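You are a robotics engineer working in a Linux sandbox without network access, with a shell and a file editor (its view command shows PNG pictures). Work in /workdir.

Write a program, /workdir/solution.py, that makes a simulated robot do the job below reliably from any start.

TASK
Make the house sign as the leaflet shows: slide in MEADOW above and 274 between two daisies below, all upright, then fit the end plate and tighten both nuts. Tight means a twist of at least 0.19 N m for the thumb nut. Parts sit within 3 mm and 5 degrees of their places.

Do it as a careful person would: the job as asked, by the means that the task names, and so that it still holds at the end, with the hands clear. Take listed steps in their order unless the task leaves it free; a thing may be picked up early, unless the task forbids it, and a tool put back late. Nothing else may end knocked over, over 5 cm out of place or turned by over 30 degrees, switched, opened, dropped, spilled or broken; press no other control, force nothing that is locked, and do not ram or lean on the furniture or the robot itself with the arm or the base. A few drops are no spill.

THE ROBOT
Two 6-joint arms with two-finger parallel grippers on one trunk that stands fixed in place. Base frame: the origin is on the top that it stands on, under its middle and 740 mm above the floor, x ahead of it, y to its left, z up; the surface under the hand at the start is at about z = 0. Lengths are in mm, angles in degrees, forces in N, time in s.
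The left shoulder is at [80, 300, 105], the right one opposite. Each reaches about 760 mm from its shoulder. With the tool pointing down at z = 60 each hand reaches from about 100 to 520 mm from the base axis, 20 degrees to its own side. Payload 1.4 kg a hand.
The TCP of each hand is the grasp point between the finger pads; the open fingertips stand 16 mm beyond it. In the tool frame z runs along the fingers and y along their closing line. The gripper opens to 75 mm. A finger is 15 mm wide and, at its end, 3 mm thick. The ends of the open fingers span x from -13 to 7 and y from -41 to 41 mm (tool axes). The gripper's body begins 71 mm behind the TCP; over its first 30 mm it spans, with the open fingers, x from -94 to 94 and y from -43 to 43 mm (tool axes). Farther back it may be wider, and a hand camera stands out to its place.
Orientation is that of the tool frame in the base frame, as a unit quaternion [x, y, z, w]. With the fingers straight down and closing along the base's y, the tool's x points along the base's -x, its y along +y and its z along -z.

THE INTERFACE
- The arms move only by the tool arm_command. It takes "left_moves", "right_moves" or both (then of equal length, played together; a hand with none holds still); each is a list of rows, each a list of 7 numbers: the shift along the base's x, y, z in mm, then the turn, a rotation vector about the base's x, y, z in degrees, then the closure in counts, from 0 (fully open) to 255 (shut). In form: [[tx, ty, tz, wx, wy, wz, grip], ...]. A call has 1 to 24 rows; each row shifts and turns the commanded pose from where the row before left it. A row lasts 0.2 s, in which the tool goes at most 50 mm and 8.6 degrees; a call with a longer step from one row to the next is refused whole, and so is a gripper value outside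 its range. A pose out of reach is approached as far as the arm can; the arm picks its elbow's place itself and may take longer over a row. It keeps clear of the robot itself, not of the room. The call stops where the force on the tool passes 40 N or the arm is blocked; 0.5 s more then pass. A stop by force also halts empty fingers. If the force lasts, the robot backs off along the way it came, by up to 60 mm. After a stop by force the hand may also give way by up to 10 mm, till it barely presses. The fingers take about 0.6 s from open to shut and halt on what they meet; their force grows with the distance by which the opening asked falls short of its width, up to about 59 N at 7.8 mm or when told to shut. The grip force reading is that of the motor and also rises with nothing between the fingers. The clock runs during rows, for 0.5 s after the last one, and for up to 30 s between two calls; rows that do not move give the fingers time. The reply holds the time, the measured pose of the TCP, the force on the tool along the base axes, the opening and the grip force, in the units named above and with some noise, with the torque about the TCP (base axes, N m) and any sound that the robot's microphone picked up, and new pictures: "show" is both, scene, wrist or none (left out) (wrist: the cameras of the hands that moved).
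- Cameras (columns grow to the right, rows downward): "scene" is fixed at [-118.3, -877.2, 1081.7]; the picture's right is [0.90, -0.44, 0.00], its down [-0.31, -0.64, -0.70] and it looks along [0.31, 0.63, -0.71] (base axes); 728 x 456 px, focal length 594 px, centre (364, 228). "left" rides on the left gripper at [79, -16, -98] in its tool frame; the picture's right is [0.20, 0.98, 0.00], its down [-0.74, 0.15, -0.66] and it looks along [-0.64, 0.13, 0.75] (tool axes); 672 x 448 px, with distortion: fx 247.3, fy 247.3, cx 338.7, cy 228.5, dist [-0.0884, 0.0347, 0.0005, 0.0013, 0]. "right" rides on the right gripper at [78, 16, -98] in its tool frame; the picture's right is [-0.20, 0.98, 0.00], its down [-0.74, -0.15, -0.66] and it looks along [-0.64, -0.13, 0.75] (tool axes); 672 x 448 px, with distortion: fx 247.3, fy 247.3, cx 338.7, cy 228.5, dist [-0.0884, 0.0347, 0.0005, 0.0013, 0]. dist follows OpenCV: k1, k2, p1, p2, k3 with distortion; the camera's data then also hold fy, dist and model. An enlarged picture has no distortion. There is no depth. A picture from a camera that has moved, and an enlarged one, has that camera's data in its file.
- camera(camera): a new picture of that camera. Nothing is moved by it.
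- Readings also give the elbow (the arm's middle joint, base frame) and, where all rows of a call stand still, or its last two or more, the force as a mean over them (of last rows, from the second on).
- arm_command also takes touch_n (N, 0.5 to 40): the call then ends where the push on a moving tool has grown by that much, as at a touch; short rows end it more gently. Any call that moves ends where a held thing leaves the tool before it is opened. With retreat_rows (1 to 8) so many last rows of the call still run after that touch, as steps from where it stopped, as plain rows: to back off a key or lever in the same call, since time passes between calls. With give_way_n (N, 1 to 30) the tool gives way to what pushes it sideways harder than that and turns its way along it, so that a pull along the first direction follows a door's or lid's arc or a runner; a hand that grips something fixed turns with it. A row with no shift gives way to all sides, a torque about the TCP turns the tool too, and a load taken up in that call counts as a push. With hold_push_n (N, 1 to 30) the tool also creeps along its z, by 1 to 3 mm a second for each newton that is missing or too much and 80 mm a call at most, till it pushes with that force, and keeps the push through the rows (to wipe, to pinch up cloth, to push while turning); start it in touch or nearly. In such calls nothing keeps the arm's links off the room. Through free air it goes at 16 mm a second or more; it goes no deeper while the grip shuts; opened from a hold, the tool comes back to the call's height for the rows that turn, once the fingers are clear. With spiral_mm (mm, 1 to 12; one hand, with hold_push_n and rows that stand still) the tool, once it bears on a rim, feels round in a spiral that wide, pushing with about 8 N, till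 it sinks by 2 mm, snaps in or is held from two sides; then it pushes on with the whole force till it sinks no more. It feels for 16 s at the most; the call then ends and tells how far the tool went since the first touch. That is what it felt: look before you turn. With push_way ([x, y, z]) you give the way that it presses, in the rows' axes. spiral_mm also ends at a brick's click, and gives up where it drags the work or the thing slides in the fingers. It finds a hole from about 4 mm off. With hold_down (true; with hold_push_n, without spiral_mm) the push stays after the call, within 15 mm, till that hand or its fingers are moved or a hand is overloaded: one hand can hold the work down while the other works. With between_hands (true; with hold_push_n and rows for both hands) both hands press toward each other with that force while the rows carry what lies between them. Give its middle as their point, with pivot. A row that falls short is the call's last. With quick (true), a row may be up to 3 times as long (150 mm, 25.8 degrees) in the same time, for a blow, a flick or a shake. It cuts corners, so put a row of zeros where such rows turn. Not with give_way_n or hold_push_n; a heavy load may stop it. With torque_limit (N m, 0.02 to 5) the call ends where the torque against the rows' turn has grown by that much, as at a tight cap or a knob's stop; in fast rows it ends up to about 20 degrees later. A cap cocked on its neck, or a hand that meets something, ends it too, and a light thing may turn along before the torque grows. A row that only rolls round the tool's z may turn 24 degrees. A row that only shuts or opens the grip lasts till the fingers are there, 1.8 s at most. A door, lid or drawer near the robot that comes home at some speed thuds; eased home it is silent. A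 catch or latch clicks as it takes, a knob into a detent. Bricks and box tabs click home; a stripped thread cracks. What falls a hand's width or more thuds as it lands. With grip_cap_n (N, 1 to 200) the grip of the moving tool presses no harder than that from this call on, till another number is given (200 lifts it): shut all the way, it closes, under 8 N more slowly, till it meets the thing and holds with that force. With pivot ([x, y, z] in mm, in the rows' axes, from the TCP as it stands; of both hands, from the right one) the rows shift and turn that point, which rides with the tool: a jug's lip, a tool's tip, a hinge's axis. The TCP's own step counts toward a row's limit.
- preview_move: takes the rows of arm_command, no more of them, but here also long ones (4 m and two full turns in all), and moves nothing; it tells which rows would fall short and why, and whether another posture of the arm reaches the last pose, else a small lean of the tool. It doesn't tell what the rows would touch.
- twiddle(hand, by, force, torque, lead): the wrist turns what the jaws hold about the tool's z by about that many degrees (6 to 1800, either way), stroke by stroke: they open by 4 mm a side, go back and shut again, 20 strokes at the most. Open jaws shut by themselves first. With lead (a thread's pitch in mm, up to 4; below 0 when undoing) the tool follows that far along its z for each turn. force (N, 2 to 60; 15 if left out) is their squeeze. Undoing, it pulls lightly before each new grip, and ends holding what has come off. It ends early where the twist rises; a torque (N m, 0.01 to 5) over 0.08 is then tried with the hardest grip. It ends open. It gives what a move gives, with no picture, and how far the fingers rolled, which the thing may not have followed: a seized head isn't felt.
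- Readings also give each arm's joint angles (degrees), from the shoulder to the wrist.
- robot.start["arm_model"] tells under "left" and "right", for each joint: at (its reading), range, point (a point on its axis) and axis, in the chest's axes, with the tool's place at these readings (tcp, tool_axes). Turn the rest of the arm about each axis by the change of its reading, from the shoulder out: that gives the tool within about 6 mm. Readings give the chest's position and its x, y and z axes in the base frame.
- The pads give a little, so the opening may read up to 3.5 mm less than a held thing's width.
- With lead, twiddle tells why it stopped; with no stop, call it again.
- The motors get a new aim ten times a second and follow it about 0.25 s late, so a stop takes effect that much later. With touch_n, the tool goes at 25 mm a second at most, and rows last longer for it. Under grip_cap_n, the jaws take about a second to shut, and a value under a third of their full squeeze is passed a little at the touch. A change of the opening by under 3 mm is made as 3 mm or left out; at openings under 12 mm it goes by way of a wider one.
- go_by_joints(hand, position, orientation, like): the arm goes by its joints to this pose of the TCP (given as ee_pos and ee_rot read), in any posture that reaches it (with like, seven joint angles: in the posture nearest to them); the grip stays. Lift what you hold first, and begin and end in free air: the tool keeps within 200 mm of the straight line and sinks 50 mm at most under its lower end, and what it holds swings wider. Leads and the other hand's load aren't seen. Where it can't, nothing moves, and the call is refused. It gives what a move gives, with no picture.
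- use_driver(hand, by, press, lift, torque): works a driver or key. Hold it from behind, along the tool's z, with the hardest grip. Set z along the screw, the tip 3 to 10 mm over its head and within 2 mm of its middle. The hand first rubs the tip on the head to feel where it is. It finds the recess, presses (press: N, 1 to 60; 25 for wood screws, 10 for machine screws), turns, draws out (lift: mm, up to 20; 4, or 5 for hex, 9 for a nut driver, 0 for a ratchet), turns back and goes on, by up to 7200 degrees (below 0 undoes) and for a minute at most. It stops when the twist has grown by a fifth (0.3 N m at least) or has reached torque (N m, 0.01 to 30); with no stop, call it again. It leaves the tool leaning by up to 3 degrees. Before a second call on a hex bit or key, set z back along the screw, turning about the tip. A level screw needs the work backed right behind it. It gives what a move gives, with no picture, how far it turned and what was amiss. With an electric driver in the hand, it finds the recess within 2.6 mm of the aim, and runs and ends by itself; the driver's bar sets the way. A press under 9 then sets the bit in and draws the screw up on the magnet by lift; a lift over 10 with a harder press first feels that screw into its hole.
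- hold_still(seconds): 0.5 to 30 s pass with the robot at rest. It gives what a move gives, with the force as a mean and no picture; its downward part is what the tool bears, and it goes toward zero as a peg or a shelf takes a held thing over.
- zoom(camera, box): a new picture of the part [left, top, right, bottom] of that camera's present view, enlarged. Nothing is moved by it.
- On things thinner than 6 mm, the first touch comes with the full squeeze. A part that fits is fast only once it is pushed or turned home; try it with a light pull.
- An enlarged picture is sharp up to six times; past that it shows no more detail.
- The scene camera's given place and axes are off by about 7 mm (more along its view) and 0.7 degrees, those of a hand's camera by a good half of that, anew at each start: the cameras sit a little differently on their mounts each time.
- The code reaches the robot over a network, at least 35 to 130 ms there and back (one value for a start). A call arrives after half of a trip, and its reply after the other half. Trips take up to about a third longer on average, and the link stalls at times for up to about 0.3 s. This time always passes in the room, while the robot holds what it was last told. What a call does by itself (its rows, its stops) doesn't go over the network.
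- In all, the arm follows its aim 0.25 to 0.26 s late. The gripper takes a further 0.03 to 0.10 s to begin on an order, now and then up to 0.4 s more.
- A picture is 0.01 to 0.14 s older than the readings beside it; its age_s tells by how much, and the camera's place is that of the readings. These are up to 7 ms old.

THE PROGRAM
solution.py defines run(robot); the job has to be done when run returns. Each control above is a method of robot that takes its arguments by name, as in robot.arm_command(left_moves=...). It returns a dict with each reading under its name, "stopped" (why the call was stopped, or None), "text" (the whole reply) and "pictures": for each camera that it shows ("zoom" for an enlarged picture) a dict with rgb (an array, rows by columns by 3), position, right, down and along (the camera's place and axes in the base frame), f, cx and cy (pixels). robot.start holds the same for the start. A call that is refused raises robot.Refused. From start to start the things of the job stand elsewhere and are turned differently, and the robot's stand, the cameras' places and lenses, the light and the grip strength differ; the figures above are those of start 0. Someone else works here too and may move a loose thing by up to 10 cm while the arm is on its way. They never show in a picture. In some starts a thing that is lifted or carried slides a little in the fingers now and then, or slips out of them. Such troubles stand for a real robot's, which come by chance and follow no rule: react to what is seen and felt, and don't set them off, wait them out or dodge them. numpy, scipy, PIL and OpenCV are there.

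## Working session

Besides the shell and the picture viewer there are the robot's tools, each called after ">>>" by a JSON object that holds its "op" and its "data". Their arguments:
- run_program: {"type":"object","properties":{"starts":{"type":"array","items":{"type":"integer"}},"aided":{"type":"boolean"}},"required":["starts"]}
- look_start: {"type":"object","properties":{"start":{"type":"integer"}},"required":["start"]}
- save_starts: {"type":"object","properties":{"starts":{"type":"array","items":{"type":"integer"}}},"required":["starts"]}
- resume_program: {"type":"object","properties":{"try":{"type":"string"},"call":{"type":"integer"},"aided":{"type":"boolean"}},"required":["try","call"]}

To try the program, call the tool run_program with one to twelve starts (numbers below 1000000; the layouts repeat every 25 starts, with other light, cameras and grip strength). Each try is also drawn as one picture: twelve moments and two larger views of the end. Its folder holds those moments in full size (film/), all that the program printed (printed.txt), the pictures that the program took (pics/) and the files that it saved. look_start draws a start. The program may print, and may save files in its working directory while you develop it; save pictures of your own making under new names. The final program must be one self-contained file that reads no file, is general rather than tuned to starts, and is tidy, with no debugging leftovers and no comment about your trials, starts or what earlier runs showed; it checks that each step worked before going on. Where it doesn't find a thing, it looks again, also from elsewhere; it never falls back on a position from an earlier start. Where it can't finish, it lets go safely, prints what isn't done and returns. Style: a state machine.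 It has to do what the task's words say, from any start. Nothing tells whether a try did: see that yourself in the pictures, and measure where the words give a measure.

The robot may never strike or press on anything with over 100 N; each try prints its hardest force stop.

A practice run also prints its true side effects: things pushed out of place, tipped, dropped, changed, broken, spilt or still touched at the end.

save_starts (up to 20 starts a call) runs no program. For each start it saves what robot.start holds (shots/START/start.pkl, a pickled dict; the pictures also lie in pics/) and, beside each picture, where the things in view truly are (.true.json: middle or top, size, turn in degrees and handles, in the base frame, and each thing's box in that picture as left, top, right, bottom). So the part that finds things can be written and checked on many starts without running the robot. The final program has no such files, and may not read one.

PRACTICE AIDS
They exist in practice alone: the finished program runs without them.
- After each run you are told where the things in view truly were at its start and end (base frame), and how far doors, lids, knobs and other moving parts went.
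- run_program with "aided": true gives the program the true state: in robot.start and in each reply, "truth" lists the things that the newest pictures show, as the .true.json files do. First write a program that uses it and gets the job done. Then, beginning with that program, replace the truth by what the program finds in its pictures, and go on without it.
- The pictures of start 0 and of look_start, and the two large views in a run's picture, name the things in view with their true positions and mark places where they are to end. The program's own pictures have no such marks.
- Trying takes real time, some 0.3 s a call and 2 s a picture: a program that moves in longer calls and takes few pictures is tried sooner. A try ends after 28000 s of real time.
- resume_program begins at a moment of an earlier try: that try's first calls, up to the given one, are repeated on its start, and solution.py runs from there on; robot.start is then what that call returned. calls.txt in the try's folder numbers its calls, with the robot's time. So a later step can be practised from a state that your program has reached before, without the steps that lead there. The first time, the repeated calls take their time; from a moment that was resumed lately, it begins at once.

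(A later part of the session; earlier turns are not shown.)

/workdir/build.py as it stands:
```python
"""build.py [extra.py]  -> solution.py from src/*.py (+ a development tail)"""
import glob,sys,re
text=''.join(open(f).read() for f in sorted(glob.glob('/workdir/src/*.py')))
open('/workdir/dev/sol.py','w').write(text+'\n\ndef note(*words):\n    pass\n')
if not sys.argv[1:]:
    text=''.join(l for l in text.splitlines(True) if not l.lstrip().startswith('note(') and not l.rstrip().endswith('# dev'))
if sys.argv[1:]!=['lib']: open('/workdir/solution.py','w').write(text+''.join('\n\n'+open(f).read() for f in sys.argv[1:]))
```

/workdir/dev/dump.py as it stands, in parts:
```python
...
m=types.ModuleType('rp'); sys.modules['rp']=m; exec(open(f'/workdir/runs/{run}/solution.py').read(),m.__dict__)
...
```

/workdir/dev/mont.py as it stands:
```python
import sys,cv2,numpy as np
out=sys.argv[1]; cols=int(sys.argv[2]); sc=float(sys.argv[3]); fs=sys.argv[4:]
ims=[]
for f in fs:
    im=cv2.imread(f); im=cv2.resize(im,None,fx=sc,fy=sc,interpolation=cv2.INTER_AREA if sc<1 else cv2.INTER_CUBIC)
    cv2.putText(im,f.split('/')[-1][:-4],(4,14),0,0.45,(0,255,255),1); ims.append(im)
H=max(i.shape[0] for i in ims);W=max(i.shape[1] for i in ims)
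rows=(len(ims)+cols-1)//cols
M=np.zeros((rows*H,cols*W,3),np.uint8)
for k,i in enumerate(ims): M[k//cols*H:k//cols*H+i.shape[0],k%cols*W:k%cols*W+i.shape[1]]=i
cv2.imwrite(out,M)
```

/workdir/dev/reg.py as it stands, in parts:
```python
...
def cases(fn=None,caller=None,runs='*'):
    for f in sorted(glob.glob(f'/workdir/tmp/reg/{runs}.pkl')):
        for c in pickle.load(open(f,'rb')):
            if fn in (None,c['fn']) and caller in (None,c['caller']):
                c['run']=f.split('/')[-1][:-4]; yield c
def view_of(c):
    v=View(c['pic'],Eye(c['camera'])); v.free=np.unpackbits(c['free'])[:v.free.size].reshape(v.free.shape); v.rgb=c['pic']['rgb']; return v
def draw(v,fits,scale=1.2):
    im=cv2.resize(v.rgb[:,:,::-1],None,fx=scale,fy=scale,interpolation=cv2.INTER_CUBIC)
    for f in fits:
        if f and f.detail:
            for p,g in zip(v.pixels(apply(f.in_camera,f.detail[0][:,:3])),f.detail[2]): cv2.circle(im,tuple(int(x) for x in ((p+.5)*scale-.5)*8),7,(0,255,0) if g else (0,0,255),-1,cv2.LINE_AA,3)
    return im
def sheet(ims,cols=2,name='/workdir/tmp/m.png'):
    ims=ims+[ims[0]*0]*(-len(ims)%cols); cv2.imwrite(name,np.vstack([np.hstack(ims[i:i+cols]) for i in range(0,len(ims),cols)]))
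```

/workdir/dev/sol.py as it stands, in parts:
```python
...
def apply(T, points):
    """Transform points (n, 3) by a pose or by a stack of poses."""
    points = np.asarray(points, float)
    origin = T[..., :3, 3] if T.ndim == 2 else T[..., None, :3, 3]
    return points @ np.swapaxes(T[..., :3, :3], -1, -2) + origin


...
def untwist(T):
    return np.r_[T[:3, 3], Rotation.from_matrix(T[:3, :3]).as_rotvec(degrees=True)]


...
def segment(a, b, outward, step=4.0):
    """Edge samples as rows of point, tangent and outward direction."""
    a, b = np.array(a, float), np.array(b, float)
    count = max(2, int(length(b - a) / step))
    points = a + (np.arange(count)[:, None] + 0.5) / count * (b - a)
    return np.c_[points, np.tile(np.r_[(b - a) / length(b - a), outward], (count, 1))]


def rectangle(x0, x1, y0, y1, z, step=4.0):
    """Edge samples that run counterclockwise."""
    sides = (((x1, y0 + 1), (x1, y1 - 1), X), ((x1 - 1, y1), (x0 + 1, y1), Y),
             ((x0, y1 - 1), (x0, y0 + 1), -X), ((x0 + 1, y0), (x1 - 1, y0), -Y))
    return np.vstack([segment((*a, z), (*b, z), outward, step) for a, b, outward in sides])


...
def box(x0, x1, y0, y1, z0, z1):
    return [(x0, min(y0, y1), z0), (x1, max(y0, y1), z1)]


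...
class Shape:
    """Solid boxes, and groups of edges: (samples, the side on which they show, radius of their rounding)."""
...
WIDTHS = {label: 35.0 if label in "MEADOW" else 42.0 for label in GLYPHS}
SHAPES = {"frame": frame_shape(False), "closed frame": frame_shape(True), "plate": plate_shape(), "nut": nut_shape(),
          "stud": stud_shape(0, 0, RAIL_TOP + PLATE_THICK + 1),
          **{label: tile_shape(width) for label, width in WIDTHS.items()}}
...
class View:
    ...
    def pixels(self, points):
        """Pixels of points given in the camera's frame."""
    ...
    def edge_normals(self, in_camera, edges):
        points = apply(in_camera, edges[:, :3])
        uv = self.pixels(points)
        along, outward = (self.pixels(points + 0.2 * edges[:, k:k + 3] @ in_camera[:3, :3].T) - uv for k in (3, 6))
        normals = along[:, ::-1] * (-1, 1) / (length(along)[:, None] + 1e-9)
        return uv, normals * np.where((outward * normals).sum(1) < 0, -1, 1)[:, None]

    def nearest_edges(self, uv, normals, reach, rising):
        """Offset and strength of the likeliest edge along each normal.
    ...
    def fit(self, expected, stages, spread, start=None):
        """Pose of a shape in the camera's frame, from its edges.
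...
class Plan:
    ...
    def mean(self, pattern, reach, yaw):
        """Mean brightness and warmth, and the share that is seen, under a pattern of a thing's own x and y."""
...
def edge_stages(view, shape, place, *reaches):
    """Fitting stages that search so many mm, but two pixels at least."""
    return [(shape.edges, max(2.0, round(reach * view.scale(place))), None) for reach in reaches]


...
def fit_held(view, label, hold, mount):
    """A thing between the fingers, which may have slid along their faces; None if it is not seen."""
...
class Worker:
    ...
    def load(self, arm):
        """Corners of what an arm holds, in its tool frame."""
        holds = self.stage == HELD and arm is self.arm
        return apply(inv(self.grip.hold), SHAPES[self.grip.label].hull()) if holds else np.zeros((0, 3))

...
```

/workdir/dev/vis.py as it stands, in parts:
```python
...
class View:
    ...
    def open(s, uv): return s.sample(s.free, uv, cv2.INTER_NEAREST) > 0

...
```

View /workdir/tmp/m.png

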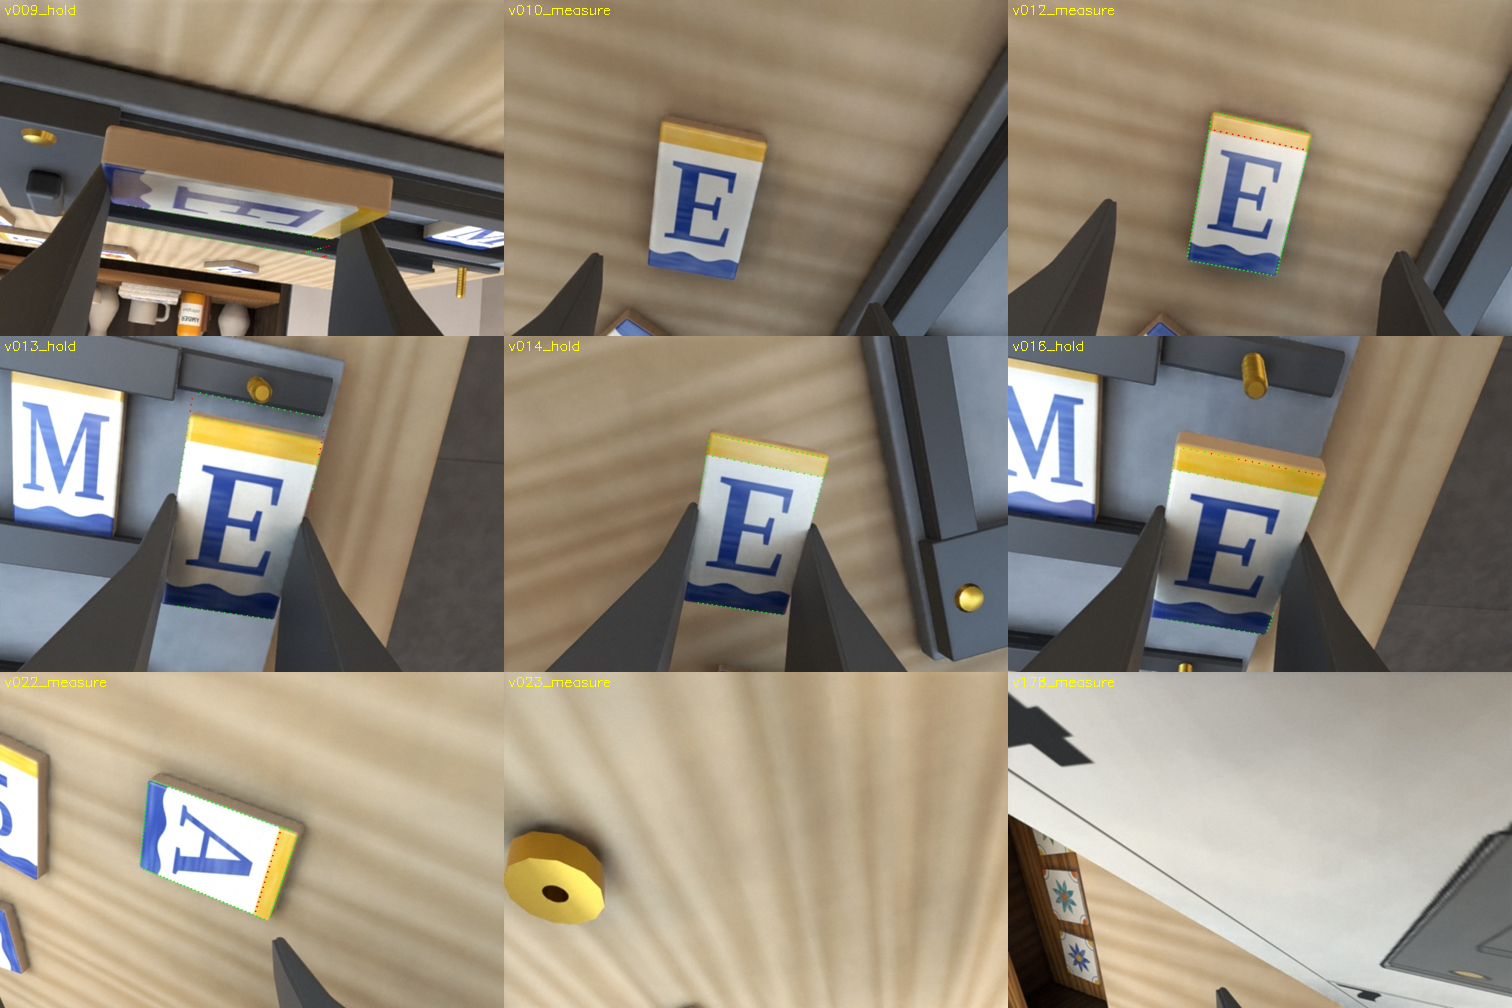

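```bash
cd /workdir && d=runs/024_start12/dbg; python - <<'E'
import cv2,glob,numpy as np
d='runs/024_start12/dbg/'
ims=[]
for n,(x,y) in (('v012',(340,190)),('v022',(240,170)),('v014',(330,150)),('v016',(250,150))):
    im=cv2.imread(glob.glob(d+n+'*')[0]); print(im.shape)
    ims.append(cv2.resize(im[y:y+400,x:x+400],None,fx=1.4,fy=1.4))
cv2.imwrite('tmp/m.png',np.vstack([np.hstack(ims[:2]),np.hstack(ims[2:])]))
E
cat dev/dump.py dev/reg.py; cat dev/harness.py
```

```text
(672, 1008, 3)
(672, 1008, 3)
(672, 1008, 3)
(672, 1008, 3)
"""replay a run with its own solution and dump the inputs of the close-range fits"""
import sys,os,pickle,json; sys.path.insert(0,'/workdir/dev')
import numpy as np, harness, types
run=sys.argv[1]; os.makedirs('/tmp/rp',exist_ok=True); os.chdir('/tmp/rp')
m=types.ModuleType('rp'); sys.modules['rp']=m; exec(open(f'/workdir/runs/{run}/solution.py').read(),m.__dict__)
m.DEV={}; m._save=lambda s:None; m.note=lambda *a:None; out=[]; R=harness.Replay(run)
def wrap(name):
    f=getattr(m,name)
    def g(view,*a,**k):
        r=f(view,*a,**k); caller=sys._getframe(1).f_code.co_name
        if caller in ('measure_frame','set_nut','inspect','measure_hold','approach'):
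            out.append(dict(fn=name,caller=caller,call=R.count,pic=dict(rgb=view.rgb,f=view.focal[0],cx=view.centre[0]+.5,cy=view.centre[1]+.5),free=np.packbits(view.free),camera=view.camera,args=a,kw=k,res=r and (r.in_camera,r.share,r.count)))
        return r
    setattr(m,name,g)
for n in ('fit_slab','fit_stud','fit_known','fit_held'): wrap(n)
try: m.run(R)
except SystemExit as e: print(e)
pickle.dump(out,open(f'/workdir/tmp/reg/{run}.pkl','wb')); print(run,len(out))
import sys,pickle,glob; sys.path.insert(0,'/workdir/dev')
from sol import *
import sol
np.set_printoptions(precision=1,suppress=True,linewidth=200)
class Eye:
    def __init__(s,T): s.T=T
    def camera(s): return s.T
def cases(fn=None,caller=None,runs='*'):
    for f in sorted(glob.glob(f'/workdir/tmp/reg/{runs}.pkl')):
        for c in pickle.load(open(f,'rb')):
            if fn in (None,c['fn']) and caller in (None,c['caller']):
                c['run']=f.split('/')[-1][:-4]; yield c
def view_of(c):
    v=View(c['pic'],Eye(c['camera'])); v.free=np.unpackbits(c['free'])[:v.free.size].reshape(v.free.shape); v.rgb=c['pic']['rgb']; return v
def draw(v,fits,scale=1.2):
    im=cv2.resize(v.rgb[:,:,::-1],None,fx=scale,fy=scale,interpolation=cv2.INTER_CUBIC)
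    for f in fits:
        if f and f.detail:
            for p,g in zip(v.pixels(apply(f.in_camera,f.detail[0][:,:3])),f.detail[2]): cv2.circle(im,tuple(int(x) for x in ((p+.5)*scale-.5)*8),7,(0,255,0) if g else (0,0,255),-1,cv2.LINE_AA,3)
    return im
def sheet(ims,cols=2,name='/workdir/tmp/m.png'):
    ims=ims+[ims[0]*0]*(-len(ims)%cols); cv2.imwrite(name,np.vstack([np.hstack(ims[i:i+cols]) for i in range(0,len(ims),cols)]))
"""development only: logs all calls and replies"""
import pickle, time, traceback, numpy as np
class Tap:
    def __init__(s, robot):
        s._r=robot; s.start=robot.start; s.Refused=robot.Refused; s.f=open('tap.pkl','wb'); s.count=0
        pickle.dump(dict(robot.start),s.f); s.txt=open('tap.txt','w'); s.truth=robot.start.get('truth')
    def __getattr__(s,name):
        def call(**kw):
            t=time.time()
            try: r=getattr(s._r,name)(**kw)
            except s._r.Refused as e:
                pickle.dump((name,kw,('refused',str(e))),s.f); s.txt.write(f'{s.count} {name} REFUSED {e}\n'); s.count+=1; raise
            s.count+=1; pickle.dump((name,kw,dict(r)),s.f); s.f.flush()
            if r.get('truth'): s.truth=r['truth']
            k={a:(b if 'moves' not in a else len(b)) for a,b in kw.items()}
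            extra=[l for l in r['text'].split('\n') if not l.startswith(('left_','right_','chest','time_s'))]
            s.txt.write(f"{s.count} {name} {k} t={r.get('time_s')} real={time.time()-t:.1f} stop={r.get('stopped')} {' | '.join(extra)[:400]}\n"); s.txt.flush()
            return r
        return call
def load(run):
    f=open(f'/workdir/runs/{run}/tap.pkl','rb'); start=pickle.load(f); calls=[]
    while True:
        try: calls.append(pickle.load(f))
        except (EOFError,pickle.UnpicklingError): return start,calls
class Refused(Exception): pass
class Replay:
    """feeds the logged replies back in order"""
    Refused=Refused
    def __init__(s,run): s.start,s.calls=load(run); s.count=0; s.truth=s.start.get('truth')
    def __getattr__(s,name):
        def call(**kw):
            if s.count>=len(s.calls): raise SystemExit('end of log')
            n,k,r=s.calls[s.count]; s.count+=1
            if n!=name: raise SystemExit(f'diverged at {s.count}: {name} vs {n}')
            if isinstance(r,tuple): raise Refused(r[1])
            if r.get('truth'): s.truth=r['truth']
            return r
        return call
```

View /workdir/tmp/m.png

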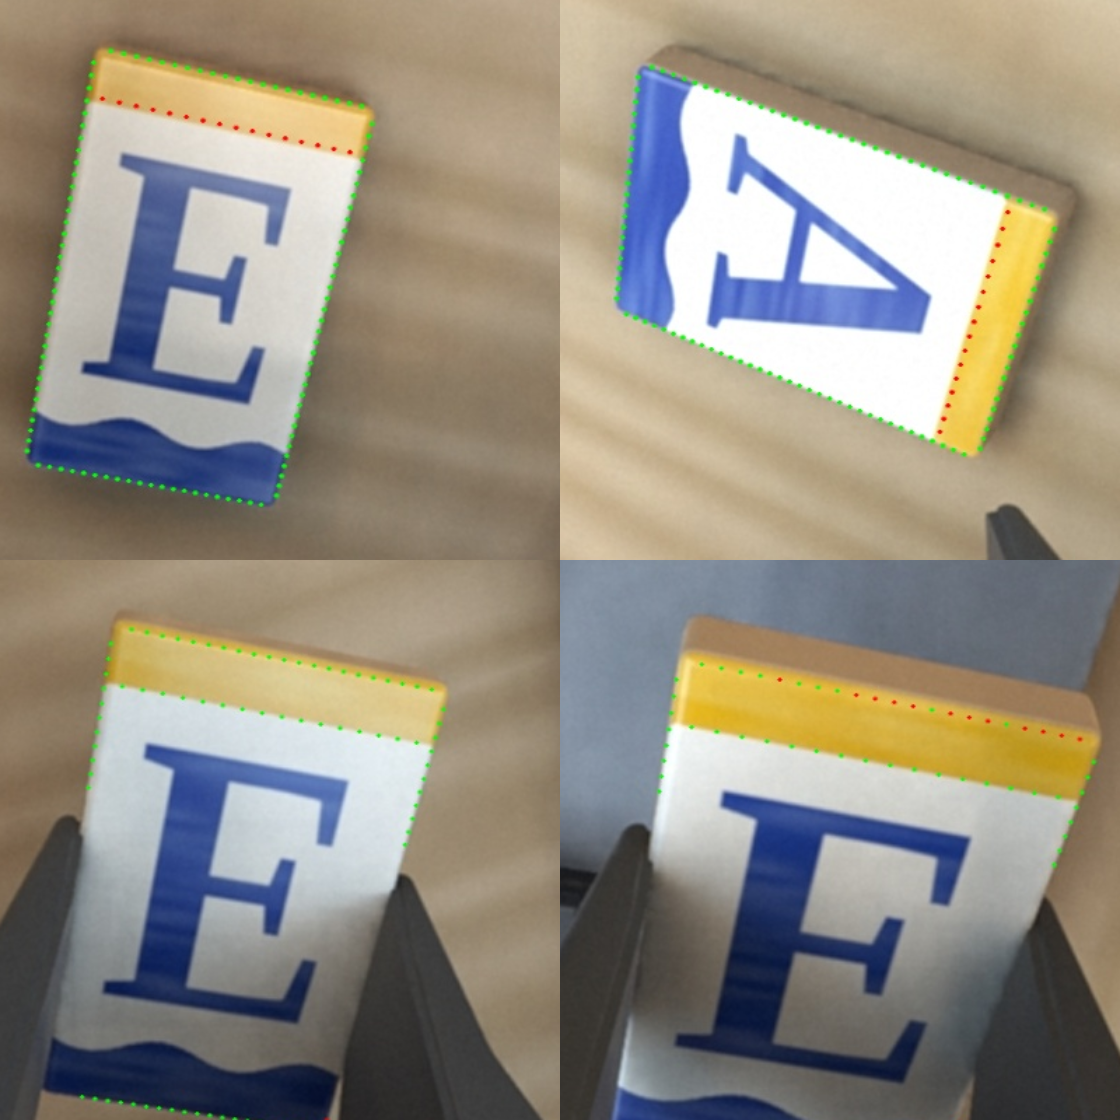

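```bash
cd /workdir && python - <<'E'
import json,glob
for s in range(25):
    seen={}
    for f in glob.glob(f'shots/{s}/pics/*.true.json'):
        t=json.load(open(f))
        items=t if isinstance(t,list) else t.get('things',t)
        for it in items:
            n=it['name']
            if 'tile' in n or 'nut' in n or 'plate' in n or 'frame' in n: continue
            seen[n]={k:v for k,v in it.items() if k not in('box','name')}
    print(s,seen)
E
cat dev/off.py
```

```text
0 {}
1 {}
2 {}
3 {}
4 {}
5 {}
6 {}
7 {}
8 {}
9 {}
10 {}
11 {}
12 {'leaflet': {'centre': [433.0, -348.0, 133.0], 'size': [420.0, 193.0, 265.0], 'yaw': 179.0, 'tilt': 0, 'foot_top_z': [0.0, 265.0]}}
13 {}
14 {}
15 {}
16 {}
17 {}
18 {}
19 {}
20 {}
21 {}
22 {}
23 {'leaflet': {'centre': [581.0, -31.0, 133.0], 'size': [420.0, 193.0, 265.0], 'yaw': -87.0, 'tilt': 0, 'foot_top_z': [0.0, 265.0]}}
24 {}
"""offline planning check of all layouts with a bare room"""
import sys,pickle,time; sys.path.insert(0,'/workdir/dev')
from sol import *
from lay import truth
np.set_printoptions(precision=0,suppress=True,linewidth=170)
LAB={'daisy tile':'daisy',**{f'letter {c.lower()} tile':c for c in 'MEADOW'},**{f'number {w} tile':c for w,c in (('two','2'),('four','4'),('five','5'),('seven','7'))}}
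class R:
    Refused=Exception
    def __init__(s,n): s.start=pickle.load(open(f'/workdir/shots/{n}/start.pkl','rb'))
def make(n):
    job=Job(R(n)); w=job.world; p=job.planner
    for t in truth(n):
        nm=t['name']; lab='frame' if 'frame' in nm else 'plate' if 'plate' in nm else 'nut' if 'nut' in nm else LAB.get(nm)
        if lab: w.marks.append(Mark(lab,flat(*t['centre'][:2],t['yaw'])))
    w.room=Room(np.ones((len(MAP_X),len(MAP_Y)),bool),w)
    for a in w.arms: p.parks[a]=lookout(a,40)
    return job,w,p
if __name__=='__main__':
  for n in map(int,sys.argv[1:]):
    job,w,p=make(n); out=[]; t=time.time()
    for st in job.steps:
        if not w.all(st.label): out.append(st.label+":-"); continue
        e,m=min(((p.choose_grip(st,m)[1],m) for m in w.all(st.label)),key=lambda x:x[0]); d=p.choose_drag(m)
        out.append(st.label[0]+f':{e:.0f}'+(f'(drag {d[1][:2]} lean {180-tilt_of(d[0].hold):.0f} -> {p.choose_grip(st,Mark(m.label,shift(*d[1])@m.pose))[1]:.0f})' if d else ''))
        w.retire(m)
    for st in job.steps[-2:]:
        out.append('arc '+'/'.join(str(int(len(p.arc(a,w.frame.pose@shift(*st.laid[:2,3])))*ARC_STEP)) for a in w.arms))
    print(n,*out,f'{time.time()-t:.0f}s',flush=True)
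```

>>> {"op": "look_start", "data": {"start": 12}}

```text
time_s: 0.0
left_ee_pos: [398.3, 296.2, 113.7]
left_ee_rot: [-0.001, 1.0, -0.003, -0.004]
left_wrist_force: [0.5, -0.3, -0.1]
left_moment: [0.02, 0.01, 0.0]
left_finger_gap: 74.9
left_grasp_force: 0.0
left_joint angles: [0.4, 25.2, 0.0, 76.3, 79.0, 89.7, 0.5]
left_elbow: [191.9, 298.9, 343.9]
right_ee_pos: [389.7, -220.3, 127.9]
right_ee_rot: [0.0, 1.0, 0.001, -0.008]
right_wrist_force: [0.1, 0.8, -0.1]
right_moment: [0.01, 0.0, 0.0]
right_finger_gap: 74.9
right_grasp_force: 0.1
right_joint angles: [11.9, 25.7, 0.0, 72.4, 82.7, 89.7, 11.9]
right_elbow: [192.1, -272.0, 342.9]
chest position: [-0.0, 0.1, 104.9]
chest axes: [[1.0, 0.0, 0.0], [0.0, 1.0, 0.0], [0.0, 0.0, 1.0]]
pictures: runs/025_start12/pics/000_scene.png, runs/025_start12/pics/000_right.png, runs/025_start12/pics/000_left.png
```

View /workdir/runs/025_start12/pics/000_scene.png

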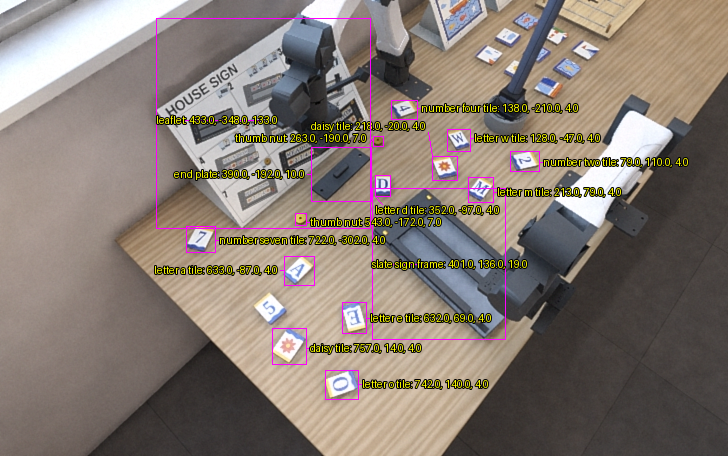

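```bash
cd /workdir && python dev/mont.py tmp/m.png 5 0.52 $(for i in $(seq 0 24); do echo shots/$i/pics/000_scene.png; done); ls runs/024_start12/film
```

```text
00_0s.png
01_45s.png
02_127s.png
03_179s.png
04_250s.png
05_349s.png
06_532s.png
07_729s.png
08_899s.png
09_1052s.png
10_1300s.png
11_1450s.png
```

View /workdir/tmp/m.png

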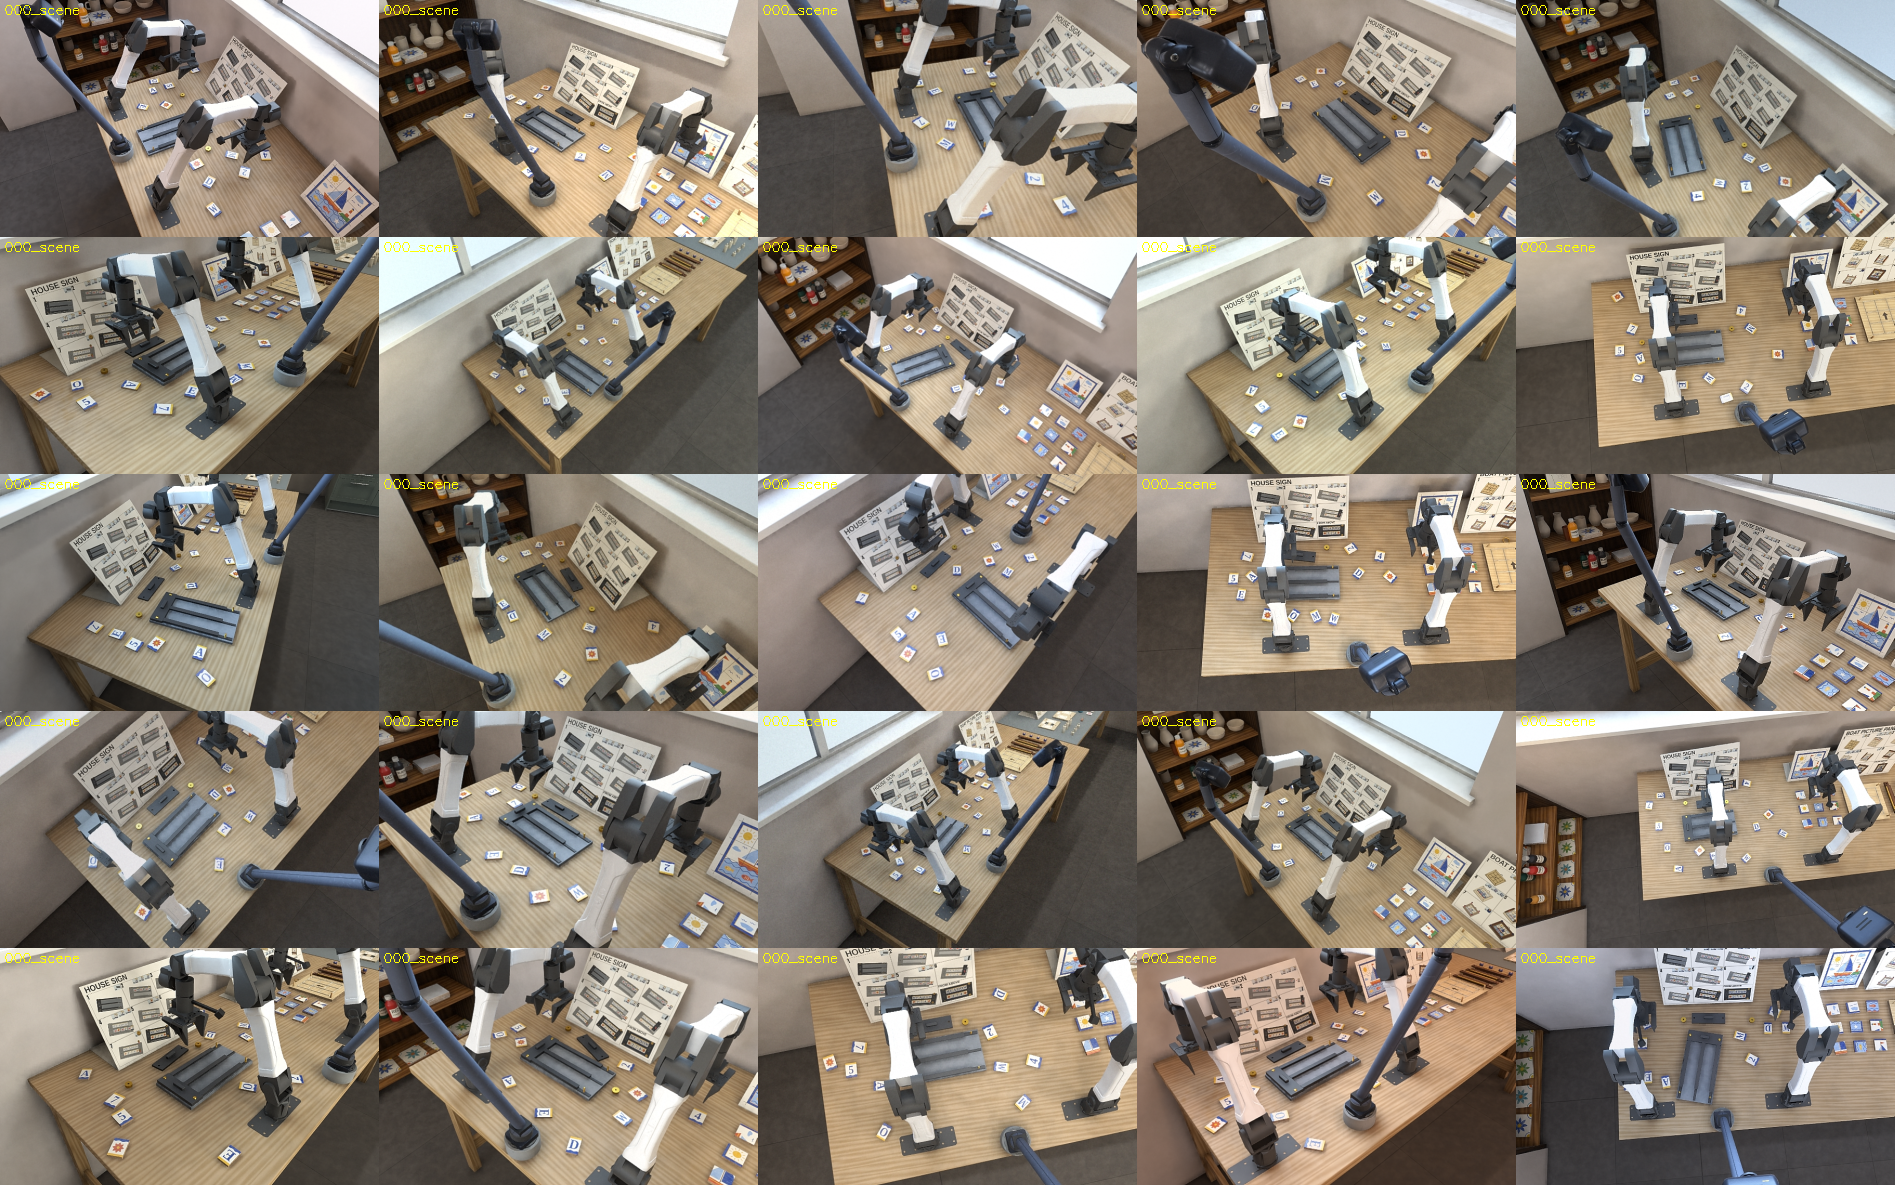

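```bash
cd /workdir && (python dev/dump.py 024_start12 2>&1 | tail -1 &  (python dev/dump.py 024_start0 2>&1 | tail -1; python dev/dump.py 024_start5 2>&1 | tail -1) ; wait); ls -la tmp/reg; for s in 0 5 12; do echo $s $(grep -h "^measure" runs/024_start$s/log.txt | awk '{print $3}' | tr '\n' ' '); done
```

```text
024_start0 109
024_start5 113
024_start12 92
total 639408
drwxr-xr-x 2 agent agent      4096 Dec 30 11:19 .
drwxr-xr-x 6 agent agent      4096 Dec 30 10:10 ..
-rw-r--r-- 1 agent agent 137466584 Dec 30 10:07 022_start0.pkl
-rw-r--r-- 1 agent agent 105530650 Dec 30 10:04 022_start18.pkl
-rw-r--r-- 1 agent agent 110276120 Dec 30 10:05 022_start2.pkl
-rw-r--r-- 1 agent agent   9416032 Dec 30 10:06 022_start5.pkl
-rw-r--r-- 1 agent agent 100822729 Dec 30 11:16 024_start0.pkl
-rw-r--r-- 1 agent agent  86621579 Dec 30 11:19 024_start12.pkl
-rw-r--r-- 1 agent agent 104589128 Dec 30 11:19 024_start5.pkl
0 0.88/112 None 1.00/128 1.00/128 0.88/112 0.88/112 0.99/127 0.88/112 1.00/142 1.00/142 1.00/142 1.00/142 1.00/142 1.00/142 1.00/142 0.98/181 0.98/94 0.98/94
5 1.00/128 1.00/128 0.92/118 1.00/128 0.88/112 1.00/128 0.98/125 1.00/128 1.00/128 1.00/142 0.86/122 1.00/142 0.89/127 1.00/142 1.00/142 1.00/142 1.00/142 0.99/182 0.90/86 0.83/80
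12 0.88/112 0.98/126 None 0.88/112 0.88/112 0.88/112 None None 0.88/112 None 0.88/112 None 0.91/117 0.88/112 0.88/112 0.88/112 0.88/112 0.91/116 0.88/112 0.99/111 None 0.70/90 0.88/112 1.00/128 0.92/118 0.88/112 0.87/123 0.86/122 None
```

```bash
cd /workdir && python build.py lib && cat > dev/h1.py <<'E'
from reg import *
rows=collections.defaultdict(list)
for c in cases('fit_known'):
    lab=c['args'][0]
    if lab not in WIDTHS or not c['res'] or c['res'][2]<100: continue
    v=view_of(c); sh=SHAPES[lab]; P=c['res'][0]
    face=Shape(sh.boxes,sh.groups[:1])
    f=v.fit(P,[(face.edges,3,None),(face.edges,2,None)],(5,5,5,.5,.5,3))
    e=sh.groups[1][0]; uv,n=v.edge_normals(f.in_camera,e)
    off,st=v.nearest_edges(uv,n,5,None)
    per=((v.pixels(apply(f.in_camera,e[:,:3]+Y))-uv)*n).sum(1)
    rows[lab,c['run'][-3:]].append(np.median(off/per))
for k in sorted(rows): print(k,np.round(rows[k],2).tolist())
E
python dev/h1.py
```

```text
('2', 'rt0') [-0.6, -0.9, 0.19, -0.89]
('2', 'rt2') [-0.06, -0.2]
('2', 'rt5') [-0.74, 0.04, -0.21]
('2', 't12') [-0.62, -0.84]
('2', 't18') [-0.05, -0.08]
('4', 'rt0') [-0.02, -0.88, 0.0, -0.91]
('4', 'rt2') [-0.05, -0.2]
('4', 'rt5') [-0.1, 0.03, 0.03]
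('4', 't18') [-0.14, -0.06, -0.27]
('7', 'rt0') [0.21, -0.02, -0.91, 0.2, -0.03, -0.06]
('7', 'rt2') [-0.1, -0.21]
('7', 'rt5') [-0.49, -0.02, -0.06]
('7', 't18') [0.4, -0.07, -0.07]
('A', 'rt0') [-0.01, -0.12, -0.02, -0.05]
('A', 'rt2') [0.13, 0.12]
('A', 'rt5') [-0.54, -0.01, 0.05]
('A', 't12') [-0.58, -0.63, -0.67, -0.56, -0.82, -0.73, -0.72, -0.76, -0.09]
('A', 't18') [0.06, -0.04]
('D', 'rt0') [-0.54, -0.7, -0.06, -0.55, -0.7, -0.06]
('D', 'rt2') [0.21, -0.07]
('D', 'rt5') [0.24, 0.04]
('D', 't12') [-0.76, -0.77, -0.07]
('D', 't18') [0.06, -0.27]
('E', 'rt0') [-0.23, -0.52, 0.01, -0.12, 0.09, -0.06]
('E', 'rt2') [-0.23, 0.3, 0.11]
('E', 'rt5') [-0.02, 0.18, -0.3, -0.03, -0.59, -0.01, -0.04]
('E', 't12') [-0.16, -0.58, -0.79, -0.09]
('E', 't18') [-0.75, -0.14, -0.29]
('M', 'rt0') [-0.68, -0.27, -0.1, -0.67, -0.04]
('M', 'rt2') [-0.1, -0.26]
('M', 'rt5') [0.17, 0.05, 0.16, 0.03]
('M', 't12') [-0.75, -0.0]
('M', 't18') [-0.47, -0.17, -0.32]
('O', 'rt0') [0.04, -0.11, -0.05, 0.2, -0.06]
('O', 'rt2') [-0.55, 0.26, -0.05]
('O', 'rt5') [-0.06, -0.01]
('O', 't12') [-0.03, -0.68, 0.14, -0.56]
('O', 't18') [0.16, -0.07]
('W', 'rt0') [-0.88, -0.07, -0.89, -0.06]
('W', 'rt2') [0.13, -0.23]
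('W', 'rt5') [0.19, -0.22]
('W', 't12') [-0.47, -0.61, -0.09]
('W', 't18') [-0.17, -0.3]
('daisy', 'rt0') [-0.05, -0.93, -0.3, 0.09, -0.91, -0.02, -0.94, -0.31, 0.1, -0.9]
('daisy', 'rt2') [0.09, -0.14, -0.29, -0.23]
('daisy', 'rt5') [-0.12, -0.23, 0.18, -0.09]
('daisy', 't12') [-0.84, -0.82]
('daisy', 't18') [0.06, -0.29, 0.08, -0.07]
```

```bash
cd /workdir && cat > dev/h2.py <<'E'
from reg import *
C=[(c,view_of(c)) for c in cases('fit_known') if c['args'][0] in WIDTHS and c['res'] and c['res'][2]>100][::2]
H=[(c,view_of(c)) for c in cases('fit_held') if c['args'][0] in WIDTHS and c['res']][::2]
def shape(width,dz,bev,band):
    x,y=width/2,27.5
    face = rectangle(bev - x, x - bev, bev - y, y - bev, 8-dz, 1.5)
    b = segment((1 - x, band, 8), (x - 1, band, 8), Y, 2)
    return Shape([box(-x, x, -y, y, 0, 8)], [(face, 0, 0), (b, 0, 0)])
for dz,bev,band in [(0,.25,21.6),(0,.25,21.25),(.4,.25,21.25),(.7,.25,21.25),(1,.25,21.25),(.7,.1,21.25),(.7,.25,21.4),(.7,.25,21.1),(1.3,.25,21.25)]:
    out=[]
    for S in (C,H):
        sh=[];er=[]
        for c,v in S:
            s=shape(WIDTHS[c['args'][0]],dz,bev,band); P=c['res'][0]
            f=v.fit(P,edge_stages(v,s,P,1,1,.7),(5,5,5,1,1,3)); sh.append(f.share); er.append(np.sqrt(np.mean(np.minimum(np.abs(f.detail[1]),2)**2)) if f.detail else 2)
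        out+=[f'{np.mean(sh):.3f} {np.mean(np.array(sh)<.92):.2f} {np.mean(er):.3f}']
    print(dz,bev,band,*out,sep=' | ')
E
python dev/h2.py
```

```text
0 | 0.25 | 21.6 | 0.951 0.34 0.417 | 0.920 0.43 0.542
0 | 0.25 | 21.25 | 0.975 0.13 0.455 | 0.918 0.41 0.699
0.4 | 0.25 | 21.25 | 0.984 0.07 0.384 | 0.900 0.41 0.573
0.7 | 0.25 | 21.25 | 0.983 0.08 0.397 | 0.896 0.41 0.583
1 | 0.25 | 21.25 | 0.977 0.12 0.428 | 0.865 0.51 0.730
0.7 | 0.1 | 21.25 | 0.992 0.01 0.304 | 0.900 0.43 0.564
0.7 | 0.25 | 21.4 | 0.973 0.13 0.525 | 0.888 0.45 0.635
0.7 | 0.25 | 21.1 | 0.981 0.10 0.327 | 0.887 0.45 0.588
1.3 | 0.25 | 21.25 | 0.949 0.29 0.526 | 0.809 0.78 0.830
```

```bash
cd /workdir && sed -i 's/^for dz,bev,band in .*/for dz,bev,band in [(.7,0,21.25),(.5,.1,21.25),(.5,0,21.25),(.5,.1,21.15),(.6,.05,21.15),(.6,-.1,21.25),(.35,.1,21.2)]:/' dev/h2.py && python dev/h2.py && cat > dev/h3.py <<'E'
from reg import *
ims=[]
for c in cases('fit_held'):
    if c['args'][0] in WIDTHS and (not c['res'] or c['res'][1]<0.88):
        v=view_of(c); f=fit_held(v,*c['args']); ims.append(draw(v,[f],.6)); print(c['run'],c['call'],c['args'][0],f and (round(f.share,2),untwist(c['args'][1]@c['args'][2]@f.in_camera)))
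sheet(ims[:20],4)
E
python dev/h3.py
```

```text
0.7 | 0 | 21.25 | 0.991 0.01 0.299 | 0.901 0.41 0.556
0.5 | 0.1 | 21.25 | 0.987 0.05 0.332 | 0.905 0.39 0.557
0.5 | 0 | 21.25 | 0.992 0.01 0.321 | 0.907 0.39 0.551
0.5 | 0.1 | 21.15 | 0.985 0.06 0.334 | 0.896 0.41 0.580
0.6 | 0.05 | 21.15 | 0.992 0.01 0.311 | 0.900 0.41 0.578
0.6 | -0.1 | 21.25 | 0.991 0.01 0.337 | 0.898 0.39 0.591
0.35 | 0.1 | 21.2 | 0.983 0.07 0.364 | 0.913 0.39 0.596
022_start0 73 M (np.float64(0.85), array([ 0.5, -3.1, -4.7, 10.2,  0.2, -0.3]))
022_start0 579 7 (np.float64(0.86), array([-0.2, -2.5, -3.3, -9.2, -0.3, -0. ]))
022_start0 627 4 (np.float64(0.82), array([ 0.7,  5.4, -2.7, -7.7,  0.2, -0.1]))
024_start0 318 2 (np.float64(0.79), array([ 0.5,  1.1,  0.4, -5.9,  0.2,  0.1]))
024_start0 583 4 (np.float64(0.79), array([ 0.6, -3.1, -1.8,  2.8, -0. , -0.1]))
024_start12 54 M (np.float64(0.8), array([-0.5, -0.9,  0.5, -0.3,  0.1,  0. ]))
024_start12 87 E (np.float64(0.87), array([4.7, 0.1, 3.7, 0.2, 3.2, 0. ]))
024_start12 104 E (np.float64(0.87), array([ -0.5,   5.3,   4.1, -17.9,  -0.1,   0.1]))
024_start12 121 E (np.float64(0.85), array([-0.5, -1.9, -0.8,  0.3, -0.5, -0.2]))
024_start12 284 A (np.float64(0.87), array([ -0.1,  -4.4,   4.1, -14.9,   0.1,   0. ]))
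024_start12 301 A (np.float64(0.8), array([ -0.5,  -0.1,   7. , -24.8,   0.1,   0.1]))
024_start12 305 A (np.float64(0.79), array([ 0.1,  2.7, -7.2, 23.9,  0.1,  0.1]))
024_start12 318 A (np.float64(0.79), array([-0.5,  2.7,  1.3, -3.8, -0. ,  0.1]))
024_start12 363 D (np.float64(0.82), array([-0.4,  1.8,  1.4, -3.9, -0.2, -0.3]))
024_start12 423 O (np.float64(0.86), array([ -0.4,   4.8,   4. , -20.8,  -0.2,  -0.1]))
024_start12 440 O (np.float64(0.81), array([-0.5,  2.6,  1.2, -4.5, -0.3, -0.2]))
024_start12 488 W (np.float64(0.79), array([-0.4,  2.6,  1.3, -4.1, -0. , -0.2]))
024_start12 520 daisy (np.float64(0.83), array([ 0.2, -2.5, -1.8,  0.1, -0. , -0.1]))
024_start12 551 2 (np.float64(0.78), array([-0.6, -0. ,  0.4, -0.2,  0.2, -0.2]))
024_start5 79 M (np.float64(0.87), array([-0.1,  2.9, -2.1, -3. ,  0.1, -0.1]))
024_start5 397 7 (np.float64(0.85), array([ 0.1, -2.3, -3.2, -1.6,  0.1,  0.2]))
024_start5 496 daisy (np.float64(0.82), array([-0.4,  6.4, -0.3, -3.1, -0. ,  0.2]))
```

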